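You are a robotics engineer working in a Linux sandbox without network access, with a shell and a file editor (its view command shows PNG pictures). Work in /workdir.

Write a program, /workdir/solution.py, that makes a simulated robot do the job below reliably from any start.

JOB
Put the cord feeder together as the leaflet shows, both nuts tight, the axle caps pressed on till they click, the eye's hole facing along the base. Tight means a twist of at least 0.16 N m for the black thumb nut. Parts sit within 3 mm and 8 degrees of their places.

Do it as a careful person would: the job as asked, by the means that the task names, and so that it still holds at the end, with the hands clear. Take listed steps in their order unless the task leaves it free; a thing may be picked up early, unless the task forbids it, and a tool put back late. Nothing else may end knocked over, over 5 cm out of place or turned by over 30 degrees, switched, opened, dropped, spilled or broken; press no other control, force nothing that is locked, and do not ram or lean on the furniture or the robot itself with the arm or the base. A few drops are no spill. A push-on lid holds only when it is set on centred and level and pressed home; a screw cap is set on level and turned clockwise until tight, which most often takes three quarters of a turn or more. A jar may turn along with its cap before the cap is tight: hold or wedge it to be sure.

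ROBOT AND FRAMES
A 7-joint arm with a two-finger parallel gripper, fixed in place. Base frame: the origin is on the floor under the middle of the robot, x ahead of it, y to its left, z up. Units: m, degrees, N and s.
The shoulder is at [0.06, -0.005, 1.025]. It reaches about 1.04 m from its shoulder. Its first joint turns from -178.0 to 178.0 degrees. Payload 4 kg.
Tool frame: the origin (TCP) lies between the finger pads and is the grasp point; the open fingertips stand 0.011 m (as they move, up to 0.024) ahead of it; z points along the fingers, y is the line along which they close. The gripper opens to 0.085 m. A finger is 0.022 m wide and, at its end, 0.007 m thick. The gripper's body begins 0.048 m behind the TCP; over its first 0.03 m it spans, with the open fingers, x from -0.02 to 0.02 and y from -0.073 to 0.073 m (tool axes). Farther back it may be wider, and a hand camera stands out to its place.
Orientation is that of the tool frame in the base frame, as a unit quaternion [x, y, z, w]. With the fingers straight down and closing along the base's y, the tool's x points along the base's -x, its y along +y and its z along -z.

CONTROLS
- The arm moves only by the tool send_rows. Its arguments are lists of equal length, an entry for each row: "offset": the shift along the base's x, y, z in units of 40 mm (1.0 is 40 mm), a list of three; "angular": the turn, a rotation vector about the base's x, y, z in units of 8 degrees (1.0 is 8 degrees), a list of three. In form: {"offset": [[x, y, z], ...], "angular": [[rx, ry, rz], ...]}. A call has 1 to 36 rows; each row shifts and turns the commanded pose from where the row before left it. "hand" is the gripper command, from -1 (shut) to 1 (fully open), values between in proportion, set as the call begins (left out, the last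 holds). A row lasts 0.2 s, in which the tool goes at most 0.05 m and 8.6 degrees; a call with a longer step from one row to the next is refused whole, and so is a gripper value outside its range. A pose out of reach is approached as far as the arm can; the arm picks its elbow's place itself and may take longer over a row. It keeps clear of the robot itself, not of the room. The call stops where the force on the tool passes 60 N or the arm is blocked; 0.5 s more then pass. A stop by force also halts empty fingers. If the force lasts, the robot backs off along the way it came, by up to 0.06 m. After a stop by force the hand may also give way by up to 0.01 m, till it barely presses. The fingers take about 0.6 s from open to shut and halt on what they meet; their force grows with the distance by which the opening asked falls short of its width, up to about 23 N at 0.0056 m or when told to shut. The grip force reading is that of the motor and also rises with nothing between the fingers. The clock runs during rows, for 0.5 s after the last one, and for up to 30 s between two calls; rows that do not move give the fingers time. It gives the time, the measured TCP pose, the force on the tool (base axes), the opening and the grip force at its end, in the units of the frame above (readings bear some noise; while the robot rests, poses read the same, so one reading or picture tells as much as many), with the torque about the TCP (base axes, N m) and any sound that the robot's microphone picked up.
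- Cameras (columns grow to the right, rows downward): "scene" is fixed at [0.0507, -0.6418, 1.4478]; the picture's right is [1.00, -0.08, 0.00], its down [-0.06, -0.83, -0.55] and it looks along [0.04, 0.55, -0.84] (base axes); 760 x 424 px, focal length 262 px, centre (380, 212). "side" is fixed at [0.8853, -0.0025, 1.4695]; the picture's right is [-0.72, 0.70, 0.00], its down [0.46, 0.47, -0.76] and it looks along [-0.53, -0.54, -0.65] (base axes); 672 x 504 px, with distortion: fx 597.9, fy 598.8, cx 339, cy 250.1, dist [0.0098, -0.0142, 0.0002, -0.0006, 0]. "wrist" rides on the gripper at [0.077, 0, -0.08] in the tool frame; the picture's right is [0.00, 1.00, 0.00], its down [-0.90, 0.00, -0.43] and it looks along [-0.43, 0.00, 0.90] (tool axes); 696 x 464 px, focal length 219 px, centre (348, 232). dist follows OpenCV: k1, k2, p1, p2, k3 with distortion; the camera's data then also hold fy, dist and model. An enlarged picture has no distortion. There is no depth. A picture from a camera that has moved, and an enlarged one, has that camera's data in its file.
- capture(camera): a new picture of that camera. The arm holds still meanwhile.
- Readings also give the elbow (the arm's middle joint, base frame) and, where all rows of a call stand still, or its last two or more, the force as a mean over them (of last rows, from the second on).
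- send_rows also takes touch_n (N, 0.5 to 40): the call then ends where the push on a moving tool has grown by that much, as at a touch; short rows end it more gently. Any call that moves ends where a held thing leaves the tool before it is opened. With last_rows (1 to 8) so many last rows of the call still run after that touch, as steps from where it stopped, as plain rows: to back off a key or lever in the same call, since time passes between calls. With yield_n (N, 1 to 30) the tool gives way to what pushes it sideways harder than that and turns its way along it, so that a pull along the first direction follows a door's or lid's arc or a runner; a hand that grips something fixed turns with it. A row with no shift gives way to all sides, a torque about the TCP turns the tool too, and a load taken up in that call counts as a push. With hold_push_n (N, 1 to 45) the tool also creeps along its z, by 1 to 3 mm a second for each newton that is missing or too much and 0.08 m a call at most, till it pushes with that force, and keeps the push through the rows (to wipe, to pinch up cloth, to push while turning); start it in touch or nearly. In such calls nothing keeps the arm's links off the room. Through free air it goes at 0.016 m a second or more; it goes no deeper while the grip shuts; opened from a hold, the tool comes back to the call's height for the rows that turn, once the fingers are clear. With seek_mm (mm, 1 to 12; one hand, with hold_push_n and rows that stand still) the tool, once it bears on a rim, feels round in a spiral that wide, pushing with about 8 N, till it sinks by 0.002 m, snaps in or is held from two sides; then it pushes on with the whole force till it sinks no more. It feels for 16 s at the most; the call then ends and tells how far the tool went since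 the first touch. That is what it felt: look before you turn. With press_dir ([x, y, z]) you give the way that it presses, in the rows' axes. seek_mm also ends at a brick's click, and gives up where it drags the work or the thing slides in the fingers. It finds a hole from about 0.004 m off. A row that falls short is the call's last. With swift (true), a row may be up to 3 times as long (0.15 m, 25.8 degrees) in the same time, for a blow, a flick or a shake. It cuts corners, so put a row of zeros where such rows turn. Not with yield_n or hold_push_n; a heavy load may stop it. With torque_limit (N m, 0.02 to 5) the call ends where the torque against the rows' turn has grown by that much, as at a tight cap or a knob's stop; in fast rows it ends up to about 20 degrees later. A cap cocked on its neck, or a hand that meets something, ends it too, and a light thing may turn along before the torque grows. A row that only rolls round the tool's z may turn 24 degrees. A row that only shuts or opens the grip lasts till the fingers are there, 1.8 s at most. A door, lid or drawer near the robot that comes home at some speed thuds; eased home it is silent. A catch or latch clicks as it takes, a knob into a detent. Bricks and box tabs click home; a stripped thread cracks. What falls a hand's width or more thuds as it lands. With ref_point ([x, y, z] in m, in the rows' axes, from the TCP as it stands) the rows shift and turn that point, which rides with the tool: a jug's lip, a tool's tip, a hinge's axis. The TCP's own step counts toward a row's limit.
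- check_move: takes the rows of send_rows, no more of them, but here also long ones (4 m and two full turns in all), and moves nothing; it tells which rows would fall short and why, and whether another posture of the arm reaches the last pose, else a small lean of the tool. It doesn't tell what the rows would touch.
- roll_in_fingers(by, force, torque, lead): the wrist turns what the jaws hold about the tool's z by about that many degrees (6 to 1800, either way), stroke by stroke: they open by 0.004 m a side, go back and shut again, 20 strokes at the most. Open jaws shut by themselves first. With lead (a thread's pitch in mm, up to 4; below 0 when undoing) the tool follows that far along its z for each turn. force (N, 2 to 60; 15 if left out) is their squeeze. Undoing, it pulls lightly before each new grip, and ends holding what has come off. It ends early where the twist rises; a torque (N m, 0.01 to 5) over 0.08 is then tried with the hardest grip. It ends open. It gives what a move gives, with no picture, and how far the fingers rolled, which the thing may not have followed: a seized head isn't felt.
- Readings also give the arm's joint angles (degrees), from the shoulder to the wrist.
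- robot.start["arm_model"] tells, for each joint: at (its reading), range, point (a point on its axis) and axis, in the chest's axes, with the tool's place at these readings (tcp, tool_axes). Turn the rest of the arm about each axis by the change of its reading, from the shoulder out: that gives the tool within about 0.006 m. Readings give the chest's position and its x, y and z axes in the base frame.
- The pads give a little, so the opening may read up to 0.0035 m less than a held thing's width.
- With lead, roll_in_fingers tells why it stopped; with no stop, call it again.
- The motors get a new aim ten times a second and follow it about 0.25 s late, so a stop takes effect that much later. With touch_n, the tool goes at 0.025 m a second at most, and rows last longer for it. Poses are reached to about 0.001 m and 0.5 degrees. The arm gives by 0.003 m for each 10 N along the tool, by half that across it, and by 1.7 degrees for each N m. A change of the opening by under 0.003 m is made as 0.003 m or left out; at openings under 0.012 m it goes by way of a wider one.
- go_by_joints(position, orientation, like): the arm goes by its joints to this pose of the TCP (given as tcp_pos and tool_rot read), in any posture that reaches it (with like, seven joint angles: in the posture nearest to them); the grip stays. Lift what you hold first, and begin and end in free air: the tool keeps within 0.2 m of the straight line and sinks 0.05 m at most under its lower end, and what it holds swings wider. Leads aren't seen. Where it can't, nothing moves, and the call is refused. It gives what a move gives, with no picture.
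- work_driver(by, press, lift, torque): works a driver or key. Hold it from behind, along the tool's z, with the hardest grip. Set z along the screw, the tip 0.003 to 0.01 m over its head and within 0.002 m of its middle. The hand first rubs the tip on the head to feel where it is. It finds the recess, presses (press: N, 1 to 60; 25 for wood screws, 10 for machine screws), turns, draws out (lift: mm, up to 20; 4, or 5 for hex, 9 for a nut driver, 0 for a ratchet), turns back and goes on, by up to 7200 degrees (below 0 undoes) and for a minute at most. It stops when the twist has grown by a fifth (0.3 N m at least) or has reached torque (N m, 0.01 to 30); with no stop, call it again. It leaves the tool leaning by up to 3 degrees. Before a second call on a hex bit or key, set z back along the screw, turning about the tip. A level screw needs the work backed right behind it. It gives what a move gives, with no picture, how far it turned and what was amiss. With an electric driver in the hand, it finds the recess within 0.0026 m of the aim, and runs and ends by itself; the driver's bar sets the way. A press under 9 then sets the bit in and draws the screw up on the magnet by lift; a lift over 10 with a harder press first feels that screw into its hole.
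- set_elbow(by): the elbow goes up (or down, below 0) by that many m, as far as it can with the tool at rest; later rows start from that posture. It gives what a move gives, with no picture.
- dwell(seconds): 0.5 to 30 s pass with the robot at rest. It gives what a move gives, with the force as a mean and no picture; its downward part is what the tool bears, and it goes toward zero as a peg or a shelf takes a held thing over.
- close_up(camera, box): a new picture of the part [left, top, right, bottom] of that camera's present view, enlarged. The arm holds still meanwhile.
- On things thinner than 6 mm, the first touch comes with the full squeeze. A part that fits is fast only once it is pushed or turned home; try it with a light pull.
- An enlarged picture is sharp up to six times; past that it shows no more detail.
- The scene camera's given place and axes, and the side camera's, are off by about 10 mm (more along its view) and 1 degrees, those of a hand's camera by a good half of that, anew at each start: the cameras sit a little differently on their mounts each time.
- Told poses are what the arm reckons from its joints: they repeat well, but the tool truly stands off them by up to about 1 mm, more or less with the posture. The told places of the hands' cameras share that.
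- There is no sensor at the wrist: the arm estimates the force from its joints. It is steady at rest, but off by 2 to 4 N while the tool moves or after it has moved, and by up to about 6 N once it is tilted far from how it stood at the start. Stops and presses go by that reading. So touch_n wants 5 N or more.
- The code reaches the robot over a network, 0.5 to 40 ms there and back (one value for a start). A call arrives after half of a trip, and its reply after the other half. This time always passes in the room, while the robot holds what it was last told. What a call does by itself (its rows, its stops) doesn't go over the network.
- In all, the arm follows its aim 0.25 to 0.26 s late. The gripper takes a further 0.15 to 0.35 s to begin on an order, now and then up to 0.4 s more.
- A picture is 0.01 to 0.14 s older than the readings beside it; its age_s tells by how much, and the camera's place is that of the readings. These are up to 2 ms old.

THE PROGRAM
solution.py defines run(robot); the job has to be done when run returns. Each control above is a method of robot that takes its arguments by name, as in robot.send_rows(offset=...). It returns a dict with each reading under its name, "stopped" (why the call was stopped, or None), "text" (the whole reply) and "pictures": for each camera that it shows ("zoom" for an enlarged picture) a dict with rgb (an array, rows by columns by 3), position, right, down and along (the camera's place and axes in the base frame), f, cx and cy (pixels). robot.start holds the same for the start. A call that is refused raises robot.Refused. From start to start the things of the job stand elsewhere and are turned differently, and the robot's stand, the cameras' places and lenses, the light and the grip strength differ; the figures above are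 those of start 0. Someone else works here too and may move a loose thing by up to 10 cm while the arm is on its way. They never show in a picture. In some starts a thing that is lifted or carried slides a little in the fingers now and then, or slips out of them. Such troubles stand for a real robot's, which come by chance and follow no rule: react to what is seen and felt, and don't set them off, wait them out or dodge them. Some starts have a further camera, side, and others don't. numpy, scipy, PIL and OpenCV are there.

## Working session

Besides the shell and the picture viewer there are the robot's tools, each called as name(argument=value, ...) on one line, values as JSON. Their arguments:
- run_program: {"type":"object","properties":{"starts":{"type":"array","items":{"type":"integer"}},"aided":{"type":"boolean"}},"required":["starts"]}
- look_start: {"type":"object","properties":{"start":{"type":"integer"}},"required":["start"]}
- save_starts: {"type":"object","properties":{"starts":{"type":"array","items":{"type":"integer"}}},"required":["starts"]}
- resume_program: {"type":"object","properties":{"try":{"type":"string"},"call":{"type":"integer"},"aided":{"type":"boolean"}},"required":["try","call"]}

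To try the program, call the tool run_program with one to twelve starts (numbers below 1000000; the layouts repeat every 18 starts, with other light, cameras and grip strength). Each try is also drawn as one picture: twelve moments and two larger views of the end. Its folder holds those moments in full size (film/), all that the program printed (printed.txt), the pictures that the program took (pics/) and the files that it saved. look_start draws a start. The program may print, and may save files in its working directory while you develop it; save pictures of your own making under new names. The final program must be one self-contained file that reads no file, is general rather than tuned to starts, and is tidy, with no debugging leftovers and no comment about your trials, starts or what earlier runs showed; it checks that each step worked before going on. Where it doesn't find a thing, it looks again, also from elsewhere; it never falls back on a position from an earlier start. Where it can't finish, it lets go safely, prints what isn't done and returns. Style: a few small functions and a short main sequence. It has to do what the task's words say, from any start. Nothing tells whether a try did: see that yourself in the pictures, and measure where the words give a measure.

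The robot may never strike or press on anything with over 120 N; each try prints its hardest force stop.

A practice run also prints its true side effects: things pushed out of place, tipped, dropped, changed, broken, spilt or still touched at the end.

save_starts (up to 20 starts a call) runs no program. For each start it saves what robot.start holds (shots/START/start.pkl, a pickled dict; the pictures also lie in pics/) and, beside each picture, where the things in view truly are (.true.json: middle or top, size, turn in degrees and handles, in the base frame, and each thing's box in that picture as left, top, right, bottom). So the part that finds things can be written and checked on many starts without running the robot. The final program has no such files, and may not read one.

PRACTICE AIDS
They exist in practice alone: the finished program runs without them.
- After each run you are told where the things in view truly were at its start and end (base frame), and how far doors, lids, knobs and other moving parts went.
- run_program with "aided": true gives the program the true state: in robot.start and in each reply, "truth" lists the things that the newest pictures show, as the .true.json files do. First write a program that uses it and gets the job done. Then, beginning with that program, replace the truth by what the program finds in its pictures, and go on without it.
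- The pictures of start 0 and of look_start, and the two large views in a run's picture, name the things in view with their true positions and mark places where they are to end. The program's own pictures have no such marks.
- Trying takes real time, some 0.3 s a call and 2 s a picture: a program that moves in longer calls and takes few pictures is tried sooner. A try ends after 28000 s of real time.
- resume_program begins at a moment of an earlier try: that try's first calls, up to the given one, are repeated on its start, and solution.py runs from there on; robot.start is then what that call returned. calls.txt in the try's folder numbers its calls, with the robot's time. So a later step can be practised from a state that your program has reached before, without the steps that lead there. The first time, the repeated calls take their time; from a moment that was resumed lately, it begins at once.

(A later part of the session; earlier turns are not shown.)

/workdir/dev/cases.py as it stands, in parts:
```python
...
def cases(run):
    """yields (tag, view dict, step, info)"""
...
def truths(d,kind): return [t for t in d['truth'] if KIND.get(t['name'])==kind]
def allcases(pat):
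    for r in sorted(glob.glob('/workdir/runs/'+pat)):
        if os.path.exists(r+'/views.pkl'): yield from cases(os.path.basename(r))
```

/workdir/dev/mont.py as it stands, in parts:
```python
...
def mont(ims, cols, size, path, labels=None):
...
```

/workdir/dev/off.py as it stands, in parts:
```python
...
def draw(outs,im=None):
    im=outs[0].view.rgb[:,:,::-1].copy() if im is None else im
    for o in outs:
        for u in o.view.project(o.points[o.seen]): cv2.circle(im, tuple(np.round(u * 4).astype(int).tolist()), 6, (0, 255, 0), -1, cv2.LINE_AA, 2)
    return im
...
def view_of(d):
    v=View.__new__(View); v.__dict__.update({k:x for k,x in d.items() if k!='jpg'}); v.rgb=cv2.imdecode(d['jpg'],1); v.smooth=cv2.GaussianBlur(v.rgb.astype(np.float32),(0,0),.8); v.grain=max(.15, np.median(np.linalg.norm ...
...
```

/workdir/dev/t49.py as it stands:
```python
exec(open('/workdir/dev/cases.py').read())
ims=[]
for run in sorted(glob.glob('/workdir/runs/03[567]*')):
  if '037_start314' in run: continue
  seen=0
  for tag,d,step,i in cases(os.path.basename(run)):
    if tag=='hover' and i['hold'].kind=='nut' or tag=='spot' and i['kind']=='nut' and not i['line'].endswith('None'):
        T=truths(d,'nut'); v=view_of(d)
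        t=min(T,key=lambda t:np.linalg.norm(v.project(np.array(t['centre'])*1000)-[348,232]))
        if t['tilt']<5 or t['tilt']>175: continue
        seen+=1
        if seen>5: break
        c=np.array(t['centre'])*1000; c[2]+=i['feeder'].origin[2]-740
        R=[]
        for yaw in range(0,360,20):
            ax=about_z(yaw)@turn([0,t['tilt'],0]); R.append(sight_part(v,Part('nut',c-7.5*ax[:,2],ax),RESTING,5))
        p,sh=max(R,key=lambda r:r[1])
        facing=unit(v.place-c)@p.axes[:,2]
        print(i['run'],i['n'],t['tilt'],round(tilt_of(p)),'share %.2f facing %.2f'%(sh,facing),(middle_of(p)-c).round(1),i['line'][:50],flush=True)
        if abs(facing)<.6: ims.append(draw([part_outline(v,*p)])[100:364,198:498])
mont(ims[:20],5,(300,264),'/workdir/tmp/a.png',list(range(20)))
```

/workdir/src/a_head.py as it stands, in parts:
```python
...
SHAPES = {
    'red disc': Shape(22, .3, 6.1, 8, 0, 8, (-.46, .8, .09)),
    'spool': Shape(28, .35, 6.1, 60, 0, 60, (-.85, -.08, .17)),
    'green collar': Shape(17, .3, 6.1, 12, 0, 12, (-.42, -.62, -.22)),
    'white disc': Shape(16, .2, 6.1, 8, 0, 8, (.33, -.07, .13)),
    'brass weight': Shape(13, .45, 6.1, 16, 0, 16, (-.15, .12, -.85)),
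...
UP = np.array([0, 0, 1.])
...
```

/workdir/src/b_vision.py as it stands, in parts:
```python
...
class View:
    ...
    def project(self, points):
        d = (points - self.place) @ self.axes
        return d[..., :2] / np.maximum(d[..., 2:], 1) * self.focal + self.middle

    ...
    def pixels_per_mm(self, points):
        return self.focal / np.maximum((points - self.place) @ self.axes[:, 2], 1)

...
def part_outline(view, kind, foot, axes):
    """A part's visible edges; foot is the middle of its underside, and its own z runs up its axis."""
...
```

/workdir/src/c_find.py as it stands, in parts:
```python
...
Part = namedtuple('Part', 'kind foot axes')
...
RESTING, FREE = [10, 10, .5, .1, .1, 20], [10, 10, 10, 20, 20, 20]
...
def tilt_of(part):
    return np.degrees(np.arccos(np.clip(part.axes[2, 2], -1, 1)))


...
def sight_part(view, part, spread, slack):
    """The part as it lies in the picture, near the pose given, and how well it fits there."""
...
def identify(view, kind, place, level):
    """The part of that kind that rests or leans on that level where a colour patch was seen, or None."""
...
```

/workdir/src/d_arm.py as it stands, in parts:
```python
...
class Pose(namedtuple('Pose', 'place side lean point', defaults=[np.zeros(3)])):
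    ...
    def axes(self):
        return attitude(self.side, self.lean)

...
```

View /workdir/tmp/a.png

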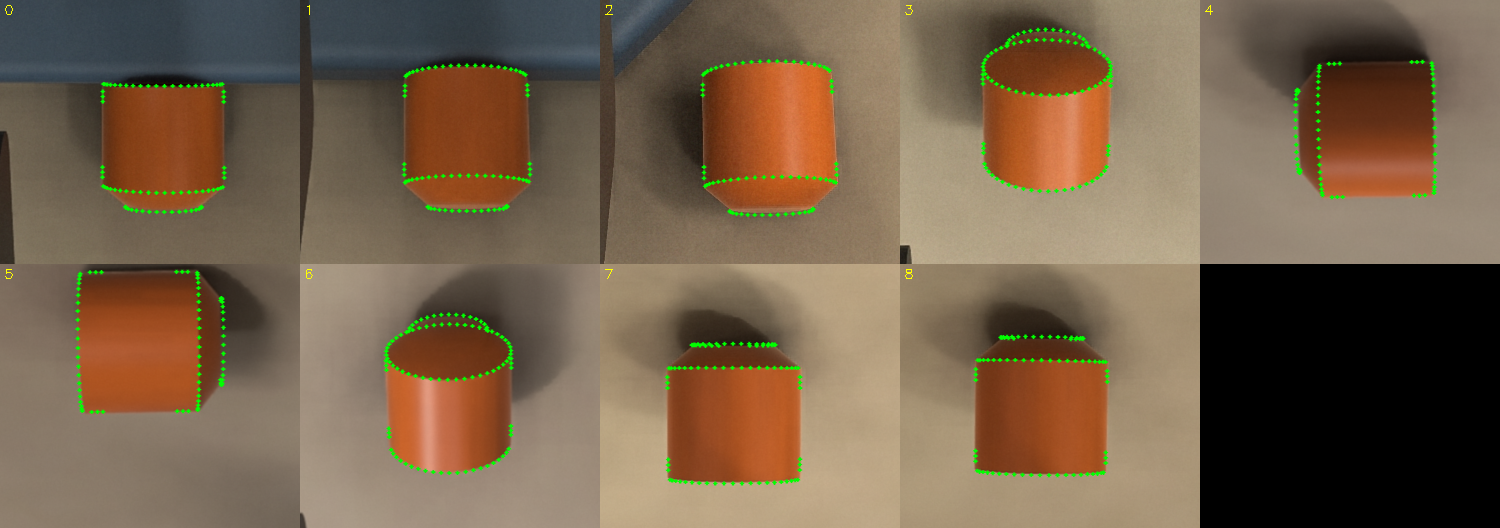

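```bash
cd /workdir; sed -i 's/return self.focal \/ np.maximum((points - self.place) @ self.axes\[:, 2\], 1)/return self.focal \/ np.maximum((points - self.place) @ self.axes[:, 2], 60)/' src/b_vision.py; grep -n "60)" src/b_vision.py
sed -i "s/        seen+=1/        if np.linalg.norm(v.project(np.array(t['centre'])*1000)-[348,232])>150: continue\n        seen+=1/" dev/t49.py; python dev/t49.py
```

```text
30:        return self.focal / np.maximum((points - self.place) @ self.axes[:, 2], 60)
035_start300 105 132 132 share 0.77 facing -0.96 [-0.8 -0.7 -0. ] spot nut 0.67 [ -54.73 -173.33   11.  ] (array([ -
035_start300 196 132 132 share 0.83 facing 0.17 [-0.9 -0.1  0. ] hover [-0.9   0.24  0.07] 0.73 132.15 truth (array
035_start300 246 90 90 share 0.95 facing -0.03 [-0.8 -1.  -0. ] spot nut 0.55 [-154.   -161.68   11.  ] (array([-1
035_start300 247 90 90 share 0.90 facing -0.78 [-1.3 -0.9 -0.1] hover [11.96 12.17  0.  ] 0.76 90.0 truth (array([
035_start300 248 90 90 share 0.94 facing 0.80 [-0.3 -0.2 -0.1] hover [ 1.39  1.11 -0.08] 0.83 90.0 truth (array([
035_start301 135 90 90 share 0.87 facing 0.01 [ 1.  -0.1 -0. ] spot nut 0.46 [  8.66 -61.08  11.  ] (array([  8.3
035_start301 136 90 90 share 0.78 facing 0.53 [ 1.3 -0.  -0. ] hover [ 0.3   1.24 -0.04] 0.64 90.0 truth (array([
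035_start301 166 90 90 share 0.69 facing -0.04 [ 0.7 -0.1 -0. ] spot nut 0.64 [ -40.63 -124.58   11.  ] (array([ -
035_start301 167 90 90 share 0.95 facing 0.75 [ 0.1 -1.2 -0. ] hover [-0.55 -0.91 -0.01] 0.85 90.0 truth (array([
035_start302 98 57 57 share 0.89 facing 0.50 [-0.9  1.6 -0. ] spot nut 0.95 [-113.39  -64.56   11.  ] (array([-1
035_start302 103 57 57 share 0.92 facing 0.34 [-1.2  1.8 -0.1] hover [-0.24  0.57 -0.04] 0.81 57.1 truth (array([
035_start304 190 90 90 share 0.97 facing -0.04 [-0.9 -0.8 -0. ] spot nut 0.69 [  -0.51 -163.77   11.  ] (array([  
035_start304 191 90 90 share 0.94 facing -0.76 [-0.5 -1.4 -0.1] hover [-9.76 14.36 -0.  ] 0.69 90.0 truth (array([
035_start304 192 90 90 share 0.93 facing 0.05 [-0.4 -0.3 -0. ] hover [-0.18  1.31 -0.02] 0.73 90.0 truth (array([
035_start304 202 90 90 share 0.83 facing 0.38 [-1.4 -1.2 -0. ] spot nut 0.61 [   1.85 -148.23   11.  ] (array([  
035_start304 203 90 90 share 0.95 facing 0.77 [-1.5 -1.1 -0.1] hover [-0.1  -0.08 -0.09] 0.82 90.0 truth (array([
035_start305 128 35 35 share 0.86 facing 0.79 [ 0.2  0.6 -0. ] spot nut 0.17 [-44.02 -65.01  11.  ] (array([-43.0
035_start305 133 35 35 share 0.90 facing 0.48 [ 0.6  0.4 -0.1] hover [-0.36 -1.12 -0.01] 0.85 35.69 truth (array(
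035_start306 118 90 90 share 0.90 facing 0.06 [-2.6 -1.9 -0. ] spot nut 0.6 [-159.02 -160.09   11.  ] (array([-15
035_start306 119 90 90 share 0.91 facing -0.75 [-0.6  0.8 -0.2] hover [11.42 12.65 -0.04] 0.68 90.0 truth (array([
035_start306 120 90 90 share 0.96 facing 0.76 [-0.1  0.9 -0.1] hover [ 0.81  0.33 -0.07] 0.82 90.0 truth (array([
035_start306 135 90 90 share 0.92 facing -0.06 [ 0.7  1.2 -0. ] spot nut 0.57 [-159.86 -160.36   11.  ] (array([-1
035_start306 136 90 90 share 0.94 facing -0.75 [-0.4  0.9 -0.2] hover [11.57 12.59 -0.06] 0.72 90.0 truth (array([
035_start307 205 90 90 share 0.82 facing -0.27 [-0.1 -0.6 -0. ] spot nut 0.57 [-160.17 -161.16   11.  ] (array([-1
035_start307 206 90 90 share 0.96 facing 0.79 [ 0.7 -0.4 -0.1] hover [ 0.8   0.25 -0.06] 0.87 90.0 truth (array([
036_start307 120 90 90 share 0.82 facing -0.05 [ 0.7 -0.3 -0. ] spot nut 0.62 [-160.88 -159.5    11.  ] (array([-1
036_start307 121 90 90 share 0.95 facing 0.80 [ 2.4 -0.6  0. ] hover [1.87 0.31 4.16] 0.95 90.7 truth (array([ 2.
036_start307 131 90 90 share 0.84 facing -0.05 [ 0.5 -0.2 -0. ] spot nut 0.61 [-160.22 -154.79   11.  ] (array([-1
036_start307 132 90 90 share 0.96 facing 0.78 [ 2.3 -0.3  0.1] hover [ 1.7  -0.06  0.05] 0.96 90.0 truth (array([
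036_start309 134 131 131 share 0.81 facing -0.45 [ 0.3 -1.7 -0. ] spot nut 0.86 [-73.48 -61.17  11.  ] (array([-72.8
036_start309 139 131 131 share 0.86 facing -0.70 [ 0.9 -0.5 -0. ] hover [0.91 2.   0.07] 0.75 132.65 truth (array([ 
036_start309 144 90 90 share 0.72 facing -0.06 [ 0.2 -1.2 -0. ] spot nut 0.53 [-159.   -156.15   11.  ] (array([-1
036_start309 145 90 90 share 0.93 facing -0.76 [-0.1 -0.7 -0. ] hover [16.2  -8.84 -0.04] 0.93 90.0 truth (array([
036_start309 146 90 90 share 0.98 facing 0.76 [ 1.2 -1.7 -0.1] hover [ 1.31 -1.07 -0.06] 0.98 90.0 truth (array([
036_start313 149 90 90 share 0.94 facing -0.05 [-0.4 -1.6 -0. ] spot nut 0.6 [-160.95 -154.24   11.  ] (array([-15
036_start313 150 90 90 share 0.91 facing -0.74 [ 0.4 -1.5 -0. ] hover [-15.57   9.65  -0.04] 0.91 90.0 truth (arra
036_start313 151 90 90 share 0.95 facing 0.76 [-2.2 -0.6 -0. ] hover [-2.62  0.95 -0.01] 0.95 90.0 truth (array([
036_start314 104 90 90 share 0.82 facing -0.11 [-0.4 -1.1 -0. ] spot nut 0.71 [ -96.73 -231.31   11.  ] (array([ -
036_start314 109 90 90 share 0.89 facing -0.76 [-0.7 -1.5 -0.1] hover [ 1.31 18.5  -0.13] 0.89 90.0 truth (array([
036_start314 110 90 90 share 0.86 facing -0.45 [-0.7 -1.1 -0.1] hover [ 0.01  0.39 -0.08] 0.86 90.0 truth (array([
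036_start314 112 90 90 share 0.80 facing -0.08 [-0.1 -1.3 -0. ] spot nut 0.57 [-159.17 -159.09   11.  ] (array([-1
036_start314 113 90 90 share 0.95 facing -0.76 [-0.8 -1.8 -0.1] hover [11.79 13.84 -0.11] 0.94 90.0 truth (array([
037_start308 106 90 90 share 0.76 facing -0.27 [-0.1  0.8 -0. ] spot nut 0.53 [ -97.52 -101.26   11.  ] (array([-9
037_start308 111 90 90 share 0.98 facing 0.16 [0.3 1.3 0. ] hover [0.32 0.59 0.02] 0.98 90.0 truth (array([ 0.
037_start308 121 90 90 share 0.96 facing 0.01 [-0.3  0.8 -0. ] spot nut 0.57 [-158.06 -158.87   11.  ] (array([-1
037_start308 122 90 90 share 0.96 facing -0.14 [-0.6  0.8  0. ] hover [-0.27 -0.02  0.03] 0.98 90.0 truth (array([
037_start308 127 90 90 share 0.79 facing 0.01 [-0.5  0.9 -0. ] spot nut 0.6 [-159.41 -157.86   11.  ] (array([-16
037_start315 123 90 90 share 0.68 facing -0.12 [-1.6  0.1 -0. ] spot nut 0.67 [-163.01 -164.39   11.  ] (array([-1
037_start315 124 90 90 share 0.89 facing 0.17 [-1.1  0.3 -0. ] hover [ -1.55 -18.73  -0.02] 0.91 90.0 truth (arra
037_start315 125 90 90 share 0.96 facing -0.76 [-1.9 -0.8 -0. ] hover [ 1.41 17.75 -0.04] 0.95 90.0 truth (array([
037_start315 126 90 90 share 0.86 facing 0.17 [-1.3  0.4 -0. ] hover [ 0.63  1.21 -0.02] 0.9 90.0 truth (array([-
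037_start315 132 90 90 share 0.67 facing -0.09 [-1.6  0.3 -0. ] spot nut 0.67 [ -9.15 -39.72  11.  ] (array([-11.5
037_start317 146 90 90 share 0.72 facing -0.04 [ 3.  -4.5 -0. ] spot nut 0.62 [-152.76 -149.99   11.  ] (array([-1
037_start317 147 90 90 share 0.95 facing 0.48 [ 0.1 -1.4 -0.1] hover [-0.13  0.36 -0.1 ] 0.95 90.0 truth (array([
037_start317 149 90 90 share 0.89 facing 0.01 [ 0.1 -2.1 -0. ] spot nut 0.61 [-157.76 -160.16   11.  ] (array([-1
037_start317 150 90 90 share 0.88 facing -0.76 [-0.9 -2.1 -0.1] hover [12.73 13.07 -0.08] 0.87 90.0 truth (array([
037_start317 151 90 90 share 0.95 facing 0.79 [ 0.2 -1.3 -0.1] hover [ 1.19  0.92 -0.04] 0.94 90.0 truth (array([
037_start318 88 90 90 share 0.88 facing -0.03 [-0.7 -0.4 -0. ] spot nut 0.61 [-73.24 -64.68  11.  ] (array([-73.5
037_start318 93 90 90 share 0.82 facing -0.17 [-0.4 -1.2 -0. ] hover [ 0.34 18.15 -0.01] 0.84 90.0 truth (array([
037_start318 94 90 90 share 0.89 facing 0.34 [-0.6 -0.2 -0. ] hover [-0.14  1.   -0.02] 0.87 90.0 truth (array([
037_start318 96 90 90 share 0.96 facing -0.00 [-0.7 -0.2 -0. ] spot nut 0.62 [-152.6  -164.86   11.  ] (array([-1
037_start318 97 90 90 share 0.90 facing -0.75 [-2.1 -0.7 -0. ] hover [12.35 12.61 -0.06] 0.9 90.0 truth (array([-
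037_start319 137 90 90 share 0.88 facing 0.03 [ 0.1  1.8 -0. ] spot nut 0.66 [  -3.13 -122.53   11.  ] (array([ -
037_start319 138 90 90 share 0.89 facing -0.12 [ 1.9  1.5 -0. ] hover [ 1.69 -0.33  0.01] 0.95 90.0 truth (array([
037_start319 143 90 90 share 0.91 facing 0.03 [ 1.2  1.1 -0. ] spot nut 0.65 [   0.21 -118.76   11.  ] (array([  
037_start319 144 90 90 share 0.86 facing 0.49 [ 1.2  1.1 -0.1] hover [-0.07 -0.08 -0.06] 0.84 90.0 truth (array([
037_start319 146 90 90 share 0.89 facing 0.07 [ 1.2  1.7 -0. ] spot nut 0.52 [  8.01 -99.02  11.  ] (array([  14.
037_start320 90 136 136 share 0.66 facing -0.62 [-1.4  0.1 -0. ] spot nut 1.02 [-117.5   -61.99   11.  ] (array([-1
037_start320 95 136 136 share 0.86 facing -0.76 [-0.5  0.7 -0. ] hover [1.3  1.04 3.59] 0.83 136.17 truth (array([-
037_start320 100 90 90 share 0.95 facing 0.01 [-1.2 -0.2 -0. ] spot nut 0.65 [-150.47 -158.99   11.  ] (array([-1
037_start320 101 90 90 share 0.84 facing -0.17 [-0.2  0.3  0. ] hover [-11.61 -13.7    0.03] 0.88 90.0 truth (arra
037_start320 102 90 90 share 0.94 facing 0.75 [-1.1 -0.5 -0.1] hover [-0.96 -0.8  -0.07] 0.94 90.0 truth (array([
```

View /workdir/tmp/a.png

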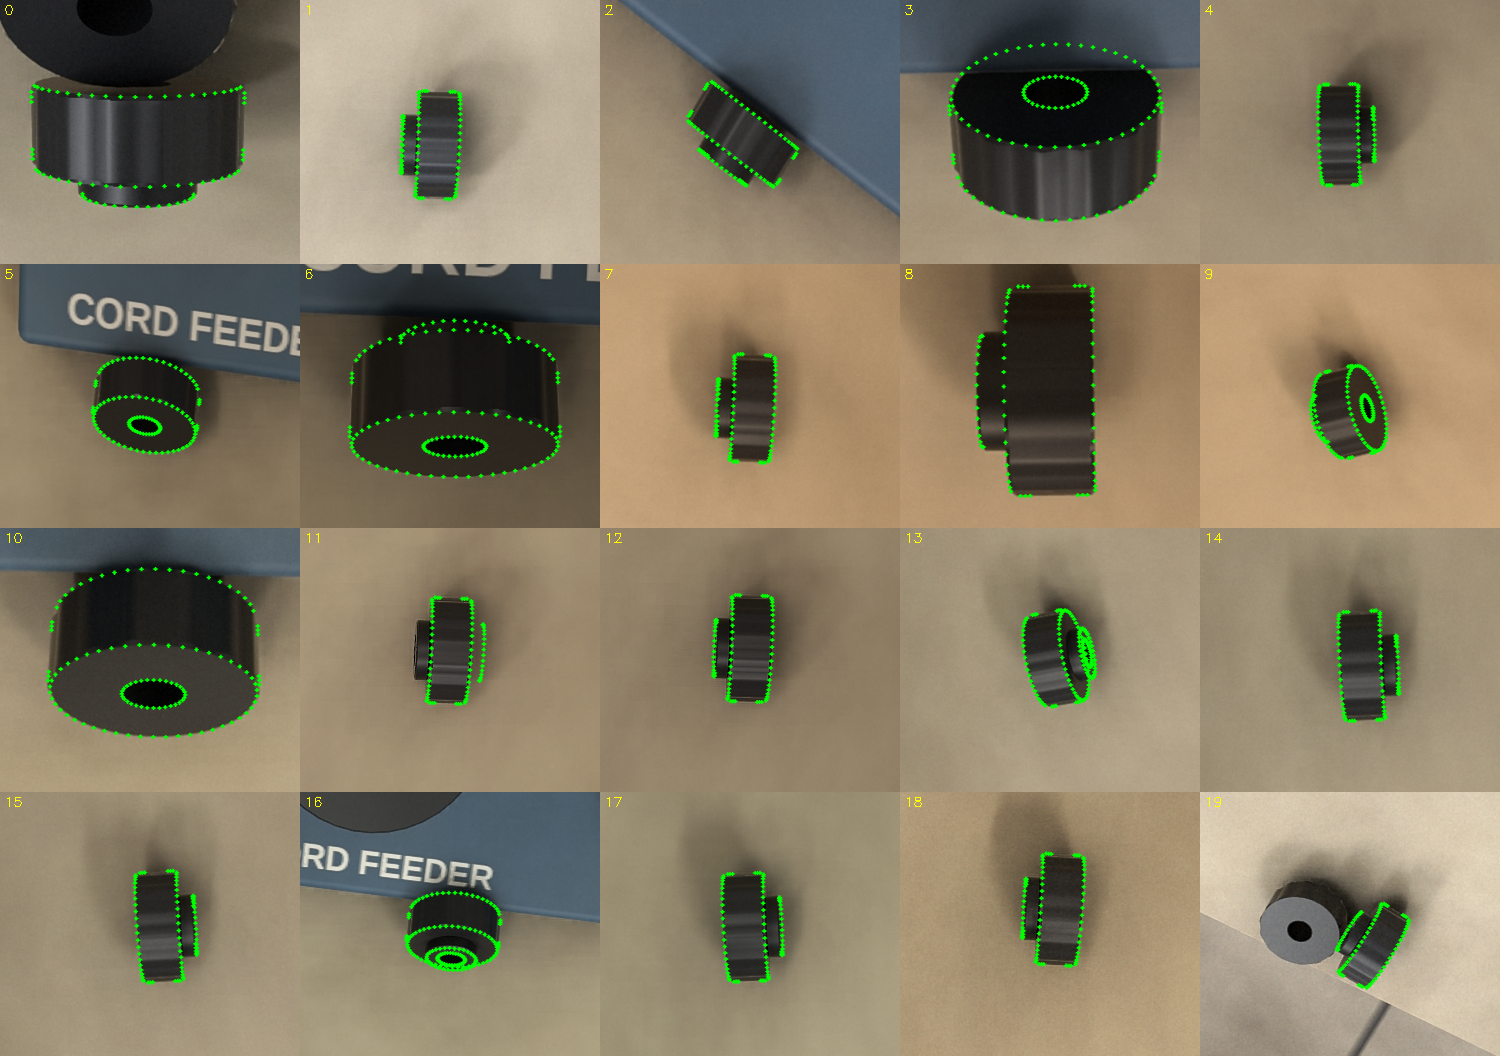

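```bash
cd /workdir; for s in 312 314 317; do echo == $s; grep -E "^(=====|DROPPED|SETBACK|spot spool.*array|grasp|hover|held|down)" runs/037_start$s/log.txt | sed -n '/kind=.spool., pin/,/kind=.green collar., pin/p' | cut -c1-220; done
```

```text
== 312
===== Step(kind='spool', pin='spindle', seat=22) 128.2
grasp Hold(kind='spool', foot=array([-22.98,   0.  ,  58.25]), lean=25, twist=0, lying=False) 25 -3.35
hover [-1.28  0.48  0.  ] 0.1 0.01 truth (array([ 56.1, -79.6,  -0.1]), 160.0, 0)
SETBACK the spool is no longer where it was
spot spool 0.31 [-251.97 -180.37   56.  ] (array([-252.16, -180.85,    0.05]), array([-0., -0.,  1.]), (array([ 0.5,  0.7, -0.2]), 160.0, 0))
grasp Hold(kind='spool', foot=array([-15.75,   0.  ,  59.84]), lean=15, twist=0, lying=False) 15 4.29
hover [-0.07 -0.31  0.12] 0.93 0.0 truth (array([ 0.4,  0.4, -0. ]), 160.0, 0)
DROPPED spool [ 597.3  -446.45  808.75]
SETBACK dropped
spot spool 0.85 [-171.65 -142.46   56.  ] (array([-145.79, -129.87,   28.02]), array([0.99, 0.16, 0.  ]), (array([ 0.7,  0.6, -0.2]), 99.0, 90))
grasp Hold(kind='spool', foot=array([-20.98,   0.  ,  30.7 ]), lean=60, twist=0, lying=False) -30 -128.05
hover [1.01 0.29 0.11] 0.94 89.99 truth (array([ 1.7,  0.9, -0.1]), 99.0, 90)
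spot spool 0.19 [-120.52 -120.2    56.  ] (array([-114.71, -120.28,    4.17]), array([ 0.1 , -0.  ,  0.99]), (array([-1.8,  1.2,  3.8]), 124.0, 180))
grasp Hold(kind='spool', foot=array([-3.14,  0.  , 45.54]), lean=np.float64(6.014233088305553), twist=0, lying=False) 0 44.09
hover [ 1.58 -0.22  0.01] 0.34 6.01 truth (array([-0.3,  0.8,  3.8]), 124.0, 180)
grasp Hold(kind='spool', foot=array([-15.75,   0.  ,  59.84]), lean=15, twist=0, lying=False) 15 4.84
hover [0.14 0.1  0.15] 0.91 0.01 truth (array([1.1, 0.9, 0.1]), 124.0, 180)
SETBACK the arm was stopped: stopped in row 2: the held thing left the tool; the commanded pose is now the measured one
spot spool 0.8 [-153.18 -177.49   56.  ] (array([-144.4 , -151.22,   28.02]), array([0.55, 0.84, 0.  ]), (array([ 0.2,  0.2, -0.2]), 147.0, 90))
grasp Hold(kind='spool', foot=array([-20.98,   0.  ,  30.7 ]), lean=np.float64(59.997655580400576), twist=0, lying=False) -30 98.24
hover [-0.36 -0.5   0.22] 0.77 90.0 truth (array([-0.1, -0.3,  0. ]), 147.0, 90)
spot spool 0.19 [-120.89 -120.43   56.  ] (array([-115.28, -120.1 ,    4.45]), array([0.1 , 0.  , 0.99]), (array([-42.4, -55.8,   6.1]), 147.0, 90))
grasp Hold(kind='spool', foot=array([-15.75,   0.  ,  59.84]), lean=15, twist=0, lying=False) 15 -4.78
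hover [ 6.03  0.08 -3.23] 0.92 0.37 truth (array([-39.3, -56. ,   3. ]), 147.0, 90)
held [ 0.91  1.17 -1.37  0.29] 0.87 (array([ 0.6,  1.4, -0.1]), 27.0, 180)
down [-0.54 -0.43  0.  ]
===== Step(kind='green collar', pin='spindle', seat=82) 354.6
== 314
===== Step(kind='spool', pin='spindle', seat=22) 121.0
grasp Hold(kind='spool', foot=array([-0. ,  0. , 59.7]), lean=0, twist=0, lying=False) 0 -3.47
hover [-0.11 -0.19  0.14] 0.9 0.02 truth (array([-0.2, -0.9, -0. ]), -72.0, 0)
DROPPED spool [480.51 391.84 765.48]
SETBACK dropped
spot spool 0.24 [-225.51  -18.79   56.  ] (array([-226.5 ,  -22.98,    3.61]), array([ 0.07, -0.01,  1.  ]), (array([-2.3, -0.2,  3.3]), -72.0, 0))
grasp Hold(kind='spool', foot=array([-0. ,  0. , 59.7]), lean=0, twist=0, lying=False) 0 -3.53
hover [ -4.94 -14.52   0.03] 0.1 4.15 truth (array([ 39.7, -37.9,   3.3]), -72.0, 0)
SETBACK the spool is no longer where it was
spot spool 0.93 [-242.7   -65.78   56.  ] (array([-248.95,  -65.47,    0.05]), array([ 0., -0.,  1.]), (array([ 0. , -0.6, -0.2]), -72.0, 0))
grasp Hold(kind='spool', foot=array([-0. ,  0. , 59.7]), lean=0, twist=0, lying=False) 0 1.86
hover [ 0.17 -0.5   0.13] 0.94 0.02 truth (array([ 0.2, -1.1, -0. ]), -72.0, 0)
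held [ 0.45 -1.65 -0.37 -0.39] 0.86 (array([ 0.1, -1.3,  0.1]), -92.0, 0)
down [0.18 0.06 0.52]
===== Step(kind='green collar', pin='spindle', seat=82) 214.3
== 317
===== Step(kind='spool', pin='spindle', seat=22) 125.7
grasp Hold(kind='spool', foot=array([-26.5 ,   0.  ,  56.94]), lean=30, twist=0, lying=False) 30 1.51
hover [0.06 0.06 0.2 ] 0.8 0.01 truth (array([-0.6, -2.5, -0.1]), 40.0, 0)
DROPPED spool [ 550.54 -611.75  834.24]
SETBACK dropped
spot spool 0.79 [-120.13 -163.24   56.  ] (array([-137.82, -141.41,   28.02]), array([-0.75,  0.66,  0.  ]), (array([ 0. , -1.5, -0.3]), 49.0, 90))
grasp Hold(kind='spool', foot=array([14.28,  0.  , 38.68]), lean=np.float64(-39.998847572192275), twist=0, lying=False) 50 7.47
hover [0.08 0.06 0.32] 0.88 90.0 truth (array([ 0. , -1.6,  0. ]), 49.0, 90)
spot spool 0.46 [ -69.42 -106.23   56.  ] (array([ -75.45, -109.48,    7.03]), array([-0.11, -0.07,  0.99]), (array([-0.2, -4.1,  1.5]), -49.0, 11))
grasp Hold(kind='spool', foot=array([-3.89,  0.  , 45.45]), lean=np.float64(7.459792102766076), twist=0, lying=False) 0 -95.31
hover [ 0.18  4.46 -0.94] 0.89 10.94 truth (array([-0.7, -1.7,  0.2]), -49.0, 11)
grasp Hold(kind='spool', foot=array([-5.68,  0.  , 45.16]), lean=np.float64(10.91910662913865), twist=0, lying=False) 0 -80.32
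hover [ 0.07 -0.11 -0.07] 0.95 10.92 truth (array([-0.6, -1.9,  0.1]), -49.0, 11)
spot spool 0.21 [ -69.02 -111.84   56.  ] (array([ -77.94, -120.01,    7.4 ]), array([-0.15, -0.15,  0.98]), (array([ 0.1, -2.1,  1.4]), -13.0, 13))
grasp Hold(kind='spool', foot=array([-6.34,  0.  , 45.03]), lean=np.float64(12.201078519736658), twist=0, lying=False) 0 -81.58
hover [ 3.53 -2.94 -0.01] 0.17 12.2 truth (array([34.9,  0.8,  6.4]), -12.0, 0)
SETBACK the spool is no longer where it was
spot spool 0.64 [ -42.44 -108.68   56.  ] (array([ -41.81, -109.68,    0.07]), array([-0.,  0.,  1.]), (array([-0.5, -1.9, -0.3]), -12.0, 0))
grasp Hold(kind='spool', foot=array([-19.38,   0.  ,  59.22]), lean=20, twist=0, lying=False) 20 -3.01
hover [ 0.22 -0.2   0.12] 0.85 0.0 truth (array([-0.3, -2.1, -0.1]), -12.0, 0)
held [ 0.08 -1.14  0.83  0.01] 0.82 (array([-0.4, -2.1,  0.8]), -12.0, 0)
down [0.6  0.48 1.11]
===== Step(kind='green collar', pin='spindle', seat=82) 343.3
```

```bash
cd /workdir; grep -E "^spot spool.*array.*, (0|180)\)\)$" runs/03[567]*/log.txt | grep -v "array(\[ *-\?0\. *, *-\?0\. *, *1\. *\])" | cut -c1-200; python - <<'E'
exec(open('/workdir/dev/cases.py').read())
ims=[]
for run in ('037_start312','037_start314'):
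  for tag,d,step,i in cases(run):
    if tag=='spot' and i['kind']=='spool' and ('[-114.71' in i['line'] or '[-226.5' in i['line']):
        v=view_of(d); t=truths(d,'spool')[0]; c=np.array(t['centre'])*1000; c[2]=i['feeder'].origin[2]
        p,sh=sight_part(v,Part('spool',c,np.eye(3)),RESTING,5); print(sh,p.foot-c); ims.append(draw([part_outline(v,*p)])); ims.append(v.rgb[:,:,::-1].copy())
        p=identify(v,'spool',i['place'],c[2]); ims.append(draw([part_outline(v,*p)])); print(p.foot-c,tilt_of(p))
    if len(ims)==3 and run=='037_start312' or len(ims)==6: break
mont(ims,3,(696,464),'/workdir/tmp/a.png',list(range(6)))
E
```

```text
runs/035_start303/log.txt:spot spool 0.75 [  1.24 -71.9   56.  ] (array([  5.36, -91.38,   2.5 ]), array([0.07, 0.03, 1.  ]), (array([-1.9,  0.6,  2.2]), 174.0, 0))
runs/035_start306/log.txt:spot spool 0.52 [-118.7   -90.79   56.  ] (array([-115.79,  -92.69,   15.45]), array([0.07, 0.01, 1.  ]), (array([-1. ,  0.6,  3.2]), -94.0, 0))
runs/036_start314/log.txt:spot spool 0.59 [-99.63 -57.69  56.  ] (array([-98.03, -51.38,  16.24]), array([-0.02,  0.04,  1.  ]), (array([ 0.7, -2.1,  1.9]), -81.0, 0))
runs/037_start312/log.txt:spot spool 0.19 [-120.52 -120.2    56.  ] (array([-114.71, -120.28,    4.17]), array([ 0.1 , -0.  ,  0.99]), (array([-1.8,  1.2,  3.8]), 124.0, 180))
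runs/037_start314/log.txt:spot spool 0.24 [-225.51  -18.79   56.  ] (array([-226.5 ,  -22.98,    3.61]), array([ 0.07, -0.01,  1.  ]), (array([-2.3, -0.2,  3.3]), -72.0, 0))
0.713356212870178 [1.03 1.28 0.09]
[-4.98  1.24  4.17] 6.01161911425794
0.7005698283551176 [-0.57 -0.69  0.09]
[-4.48  0.03  3.61] 4.155418962373668
```

View /workdir/tmp/a.png

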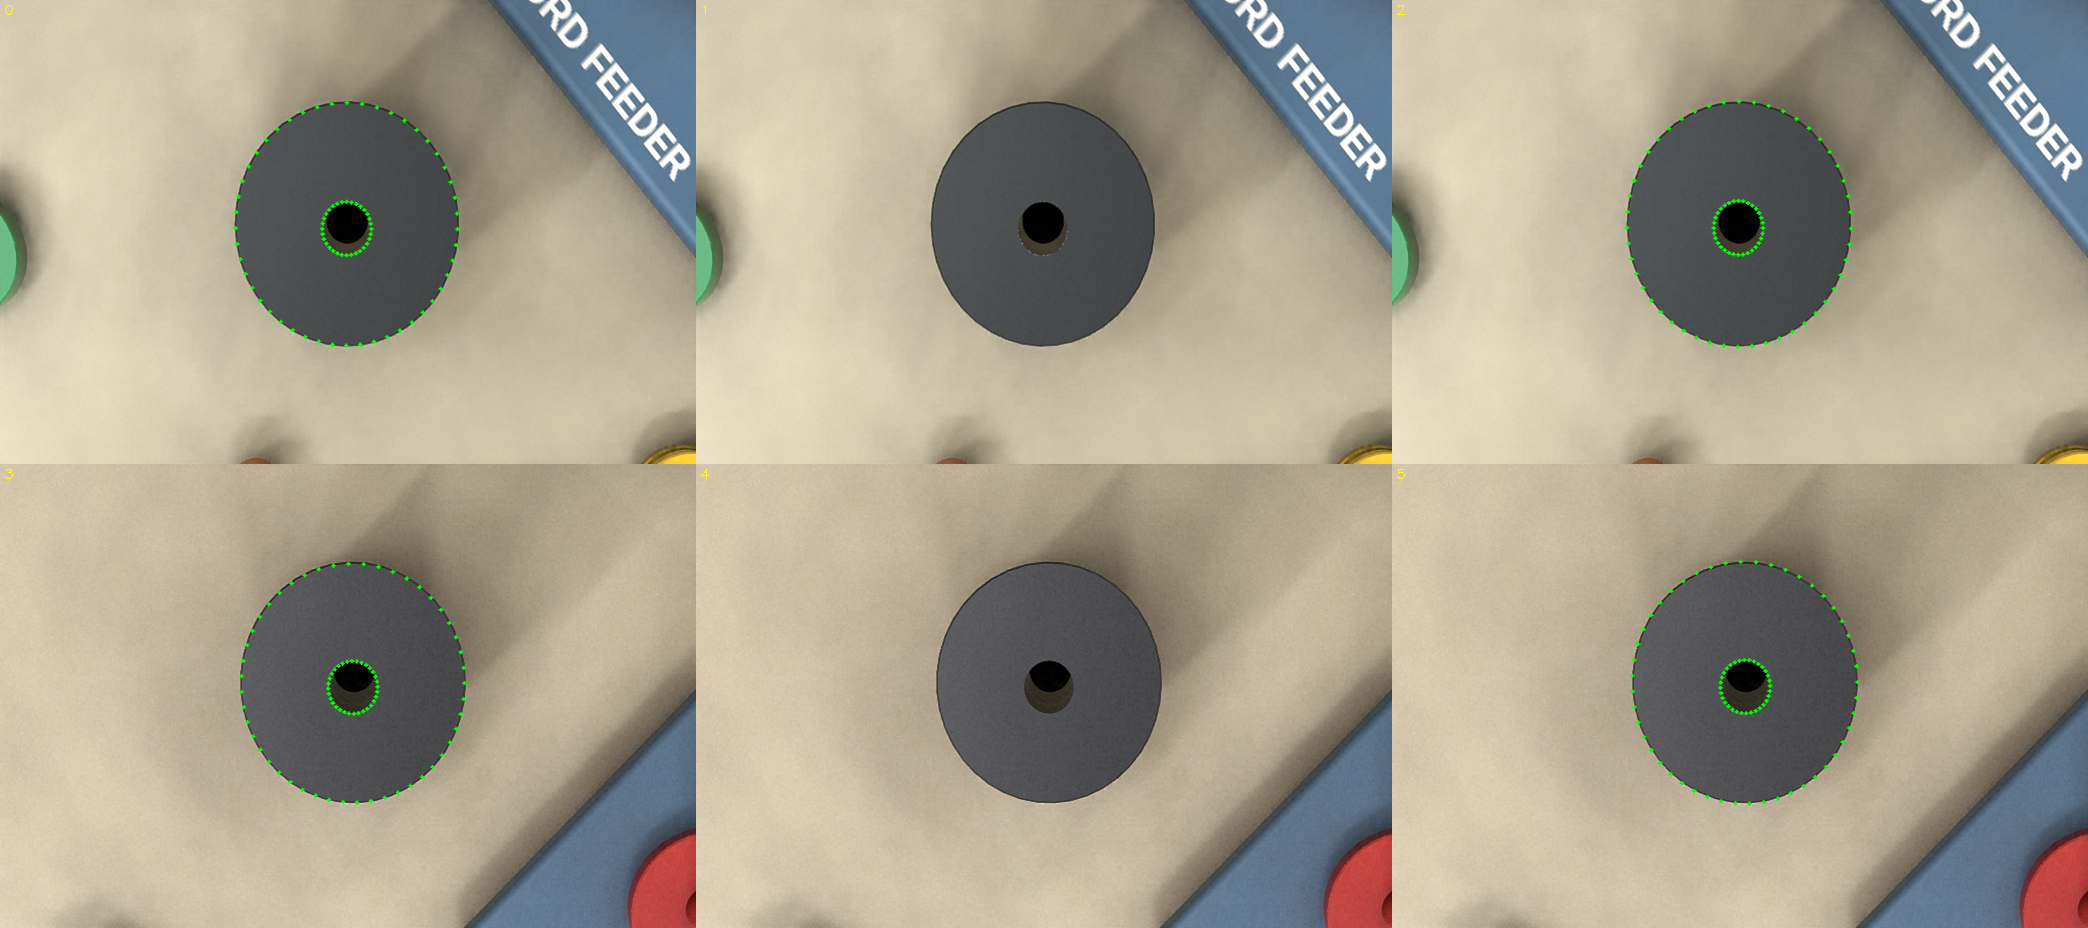

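```bash
cd /workdir; cat > dev/t50.py <<'E'
exec(open('/workdir/dev/cases.py').read())
D=[]
for pat in ('03[56]*','037_start30*','037_start31[25789]'):
  for tag,d,step,i in allcases(pat):
    if not d['truth']: continue
    if (i.get('kind') if tag=='spot' else (step.kind if tag!='hover' else i['hold'].kind))!='spool': continue
    T=truths(d,'spool')
    if not T or T[0]['tilt'] not in (0,180): continue
    c=np.array(T[0]['centre'])*1000; v=view_of(d)
    if np.linalg.norm(v.project(c+30*UP)-[348,232])>200 or (c-v.place)@v.axes[:,2]<50: continue
    if tag=='seat' and abs(c[2]-792)>2: continue
    c[2]+=i['feeder'].origin[2]-740
    D.append((tag,v,Part('spool',c-30*UP,np.eye(3))))
base=SHAPES['spool']
for bevel,bore in ((.35,6.1),(.25,6.1),(.15,6.1),(.05,6.1),(.15,6.0),(.15,6.2)):
    SHAPES['spool']=base._replace(bevel=bevel,bore=bore); R={}
    for tag,v,p in D:
        q,sh=sight_part(v,p,RESTING if tag in('spot','hover') else [1,1,6,1,1,3],5); R.setdefault(tag,[]).append((sh,q.foot[2]-p.foot[2]))
    print(bevel,bore,{k:(len(r),np.percentile(np.array(r)[:,0],[0,10,50]),np.median(np.array(r)[:,1]).round(1)) for k,r in R.items()})
E
python dev/t50.py | sed 's/array//g;s/np.float64//g'
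```

```text
0.35 6.1 {'spot': (56, ([0.71, 0.8 , 0.88]), (0.1)), 'hover': (50, ([0.69, 0.79, 0.89]), (0.1)), 'held': (21, ([0.7 , 0.72, 0.82]), (0.2)), 'seat': (22, ([0.68, 0.72, 0.81]), (0.1))}
0.25 6.1 {'spot': (56, ([0.75, 0.82, 0.93]), (0.0)), 'hover': (50, ([0.85, 0.89, 0.94]), (0.1)), 'held': (21, ([0.73, 0.75, 0.82]), (-0.0)), 'seat': (22, ([0.66, 0.72, 0.82]), (-0.2))}
0.15 6.1 {'spot': (56, ([0.67, 0.8 , 0.89]), (-0.0)), 'hover': (50, ([0.84, 0.88, 0.93]), (-0.0)), 'held': (21, ([0.73, 0.75, 0.82]), (-0.3)), 'seat': (22, ([0.65, 0.72, 0.82]), (-0.6))}
0.05 6.1 {'spot': (56, ([0.65, 0.74, 0.88]), (-0.1)), 'hover': (50, ([0.79, 0.86, 0.91]), (-0.1)), 'held': (21, ([0.74, 0.75, 0.82]), (-0.5)), 'seat': (22, ([0.53, 0.7 , 0.79]), (-0.8))}
0.15 6.0 {'spot': (56, ([0.67, 0.82, 0.89]), (-0.0)), 'hover': (50, ([0.85, 0.87, 0.94]), (0.0)), 'held': (21, ([0.73, 0.74, 0.82]), (-0.1)), 'seat': (22, ([0.69, 0.7 , 0.8 ]), (-0.5))}
0.15 6.2 {'spot': (56, ([0.66, 0.79, 0.89]), (-0.0)), 'hover': (50, ([0.85, 0.87, 0.94]), (-0.0)), 'held': (21, ([0.73, 0.75, 0.83]), (-0.4)), 'seat': (22, ([0.65, 0.73, 0.81]), (-0.6))}
```

```bash
cd /workdir; sed -i "s/'spool': Shape(28, .35,/'spool': Shape(28, .25,/" src/a_head.py; grep -vE "^    " runs/037_start317/log.txt | sed -n '/DROPPED spool/,/kind=.green collar., pin/p' | cut -c1-200 | head -60; grep -B12 -A8 "no room at" runs/037_start317/log.txt | cut -c1-200
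```

```text
DROPPED spool [ 550.54 -611.75  834.24]
SETBACK dropped
on pin [ 0.32 -0.11 11.68] 0.25 truth (array([ -10.2, -166.9,   35.4]), 49.0, 90)
on pin [-0.68  0.02 19.11] 0.21 truth (array([ -11.5, -166.6,   42.8]), 49.0, 90)
on pin [-0.76 -0.35 41.83] 0.07 truth (array([ -11.6, -167.2,   65.5]), 49.0, 90)
on pin [-0.15  0.06 69.63] 0.06 truth (array([ -10.8, -166.6,   93.3]), 49.0, 90)
spot nut 0.29 [-252.13 -120.53   11.  ] (array([-253.19, -121.48,   -0.03]), array([0., 0., 1.]), (array([ 0.9, -2.5,  0.2]), 115.0, 0))
spot spool 0.79 [-120.13 -163.24   56.  ] (array([-137.82, -141.41,   28.02]), array([-0.75,  0.66,  0.  ]), (array([ 0. , -1.5, -0.3]), 49.0, 90))
spot white disc 0.86 [-118.48 -171.53    4.  ] None
spot white disc 1.11 [-99.02 -42.65   4.  ] None
spot white disc 0.77 [-125.62 -175.45    4.  ] (array([-123.63, -170.73,   16.  ]), array([-0.75,  0.66,  0.  ]), (array([23.4, 35.6, 11.7]), 1.0, 0))
grasp Hold(kind='spool', foot=array([14.28,  0.  , 38.68]), lean=np.float64(-39.998847572192275), twist=0, lying=False) 50 7.47
hover [0.08 0.06 0.32] 0.88 90.0 truth (array([ 0. , -1.6,  0. ]), 49.0, 90)
spot spool 0.46 [ -69.42 -106.23   56.  ] (array([ -75.45, -109.48,    7.03]), array([-0.11, -0.07,  0.99]), (array([-0.2, -4.1,  1.5]), -49.0, 11))
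grasp Hold(kind='spool', foot=array([-3.89,  0.  , 45.45]), lean=np.float64(7.459792102766076), twist=0, lying=False) 0 -95.31
hover [ 0.18  4.46 -0.94] 0.89 10.94 truth (array([-0.7, -1.7,  0.2]), -49.0, 11)
grasp Hold(kind='spool', foot=array([-5.68,  0.  , 45.16]), lean=np.float64(10.91910662913865), twist=0, lying=False) 0 -80.32
hover [ 0.07 -0.11 -0.07] 0.95 10.92 truth (array([-0.6, -1.9,  0.1]), -49.0, 11)
OFF [ 1.11 -1.21  2.48] 2.97
spot spool 0.21 [ -69.02 -111.84   56.  ] (array([ -77.94, -120.01,    7.4 ]), array([-0.15, -0.15,  0.98]), (array([ 0.1, -2.1,  1.4]), -13.0, 13))
grasp Hold(kind='spool', foot=array([-6.34,  0.  , 45.03]), lean=np.float64(12.201078519736658), twist=0, lying=False) 0 -81.58
hover [ 3.53 -2.94 -0.01] 0.17 12.2 truth (array([34.9,  0.8,  6.4]), -12.0, 0)
SETBACK the spool is no longer where it was
on pin [ 0.43 -0.03  3.14] 0.23 truth (array([  63.1, -116. ,   24.8]), -12.0, 0)
on pin [-0.56 -0.1  19.06] 0.21 truth (array([  61.6, -115.8,   40.7]), -12.0, 0)
on pin [-0.59 -0.35 40.39] 0.08 truth (array([  61.5, -116.2,   62.1]), -12.0, 0)
on pin [ 0.09 -0.   73.62] 0.07 truth (array([  62.6, -115.7,   95.3]), -12.0, 0)
spot white disc 0.23 [ -97.67 -136.95    4.  ] (array([ -97.26, -135.63,    0.  ]), array([ 0., -0.,  1.]), (array([-0. , -2.1, -0.3]), 1.0, 0))
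spot nut 0.4 [-101.96 -220.45   11.  ] (array([-102.31, -223.06,   -0.02]), array([0., 0., 1.]), (array([ 0.2, -1.6,  0.2]), 82.0, 0))
spot spool 0.64 [ -42.44 -108.68   56.  ] (array([ -41.81, -109.68,    0.07]), array([-0.,  0.,  1.]), (array([-0.5, -1.9, -0.3]), -12.0, 0))
spot cap 1.02 [  -4.72 -144.05   12.  ] (array([  -4.  , -145.72,   -0.02]), array([ 0., -0.,  1.]), (array([-0.3, -1.8, -0.3]), -26.0, 0))
spot cap 1.88 [-17.72 -80.7   12.  ] None
spot cap 1.63 [-18.31 -81.09  12.  ] (array([-17.86, -82.2 ,   0.  ]), array([ 0., -0.,  1.]), (array([ 0.5, -2.3, -0.3]), -120.0, 0))
grasp Hold(kind='spool', foot=array([-19.38,   0.  ,  59.22]), lean=20, twist=0, lying=False) 20 -3.01
hover [ 0.22 -0.2   0.12] 0.85 0.0 truth (array([-0.3, -2.1, -0.1]), -12.0, 0)
held [ 0.08 -1.14  0.83  0.01] 0.82 (array([-0.4, -2.1,  0.8]), -12.0, 0)
pin [-0.18 -0.01] 1.0
down [0.6  0.48 1.11]
OFF [0.97 0.18 1.82] 2.07
on pin [ 0.2  -0.04  0.48] 0.85 truth (array([-0.2, -1.7,  0.2]), -12.0, 0)
===== Step(kind='green collar', pin='spindle', seat=82) 343.3
on pin [ 0.2  -0.04  0.48] 0.85 truth (array([-0.2, -1.7,  0.2]), -12.0, 0)
===== Step(kind='green collar', pin='spindle', seat=82) 343.3
grasp Hold(kind='green collar', foot=array([-5.79,  0.  , 26.13]), lean=15, twist=0, lying=False) 15 -3.84
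    #267 t=345.7 [ 357.9 -449.5  833.2] [-60.18  15.09] F [0.5, -1.6, -0.6] M [0.17, -0.16, 0.07] w 69.7 j [-47.  36.  13. 102. -14.  28.   8.] {} 6  
    #268 t=346.4 [ 358.6 -450.3  812.1] [-60.16  14.98] F [-0.4, -0.3, -0.2] M [-0.04, -0.02, 0.15] w 69.7 j [-48.  39.  12. 103. -15.  25.   9.] {} 1  
    #269 t=347.6 [ 357.7 -448.6  811.4] [-60.17  14.88] F [-0.5, -0.6, 0.0] M [0.08, -0.16, 0.17] w 47.6 j [-48.  38.  12. 103. -15.  25.   9.] {'hand': 0.12676056338028174} 1  
    view 77 #270
hover [-0.22 -0.39  0.04] 0.78 0.0 truth (array([ 0.3, -1.8, -0.3]), 76.0, 0)
    #271 t=349.2 [ 357.1 -450.9  784.8] [-59.71  15.06] F [-0.5, -0.6, -2.3] M [-0.28, -0.07, 0.15] w 47.6 j [-50.  42.  10. 104. -16.  21.  11.] {} 1  
    #272 t=351.4 [ 357.8 -450.6  766.8] [-59.72  14.96] F [-0.7, 0.1, -0.9] M [-0.12, -0.1, 0.04] w 47.6 j [-51.  44.   8. 104. -16.  18.  11.] {'touch_n': 8} 8  
    #273 t=353.0 [ 357.8 -450.5  766.7] [-59.72  14.96] F [-0.7, 0.1, -1.0] M [-0.12, -0.09, 0.04] w 32.8 j [-51.  44.   8. 104. -16.  18.  11.] {'hand': -1.0} 1  
    #274 t=353.9 [ 357.9 -451.3  791.8] [-59.71  15.06] F [0.3, -0.6, -1.2] M [-0.04, 0.04, -0.12] w 32.8 j [-50.  41.  10. 103. -16.  22.  10.] {} 1  
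SETBACK there is no room at the spindle
    #275 t=354.6 [ 357.8 -451.1  791.9] [-59.72  14.96] F [0.2, -0.6, -1.1] M [-0.04, 0.05, -0.12] w 32.8 j [-50.  41.  10. 103. -16.  22.  10.] {'hand': -1.0} 1  
    #276 t=355.3 [ 357.6 -451.5  820. ] [-59.76  14.88] F [-0.2, 0.6, -1.9] M [-0.39, -0.14, -0.07] w 32.8 j [-48.  38.  12. 102. -15.  26.   9.] {} 1  
    #277 t=356.4 [ 463.9 -479.4  817.8] [-51.81  14.65] F [-1.1, -0.4, -2.9] M [-0.19, -0.12, 0.08] w 32.8 j [-43.  46.  11.  83. -13.  37.   8.] {} 3  
    #278 t=357.4 [ 529.6 -495.6  818.1] [-46.33  15.2 ] F [0.3, -0.3, -1.5] M [-0.36, -0.07, 0.11] w 32.8 j [-42.  52.  10.  69. -12.  44.   8.] {} 2  
    #279 t=358.2 [ 529.4 -496.5  796.5] [-46.3   14.98] F [-0.8, -0.1, -2.2] M [-0.12, -0.23, 0.15] w 32.8 j [-42.  54.  10.  70. -12.  42.   8.] {} 1  
    #280 t=361.8 [ 529.5 -497.3  766.8] [-46.3   14.98] F [0.8, 0.8, -0.3] M [-0.11, 0.09, 0.08] w 32.8 j [-42.  57.   9.  70. -13.  39.   9.] {'touch_n': 7} 18 STOP stopped in row 15: the force on th
    #281 t=362.9 [ 529.5 -497.3  766.8] [-46.3   14.98] F [0.8, 0.8, -0.4] M [-0.11, 0.09, 0.08] w 46.8 j [-42.  57.   9.  70. -13.  39.   9.] {'hand': 0.09859154929577474} 1  
    #282 t=364.4 [ 530.5 -496.2  800.8] [-46.3   14.98] F [0.1, 0.0, -2.4] M [-0.31, -0.1, 0.04] w 46.8 j [-42.  54.  10.  70. -12.  42.   8.] {} 1  
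```

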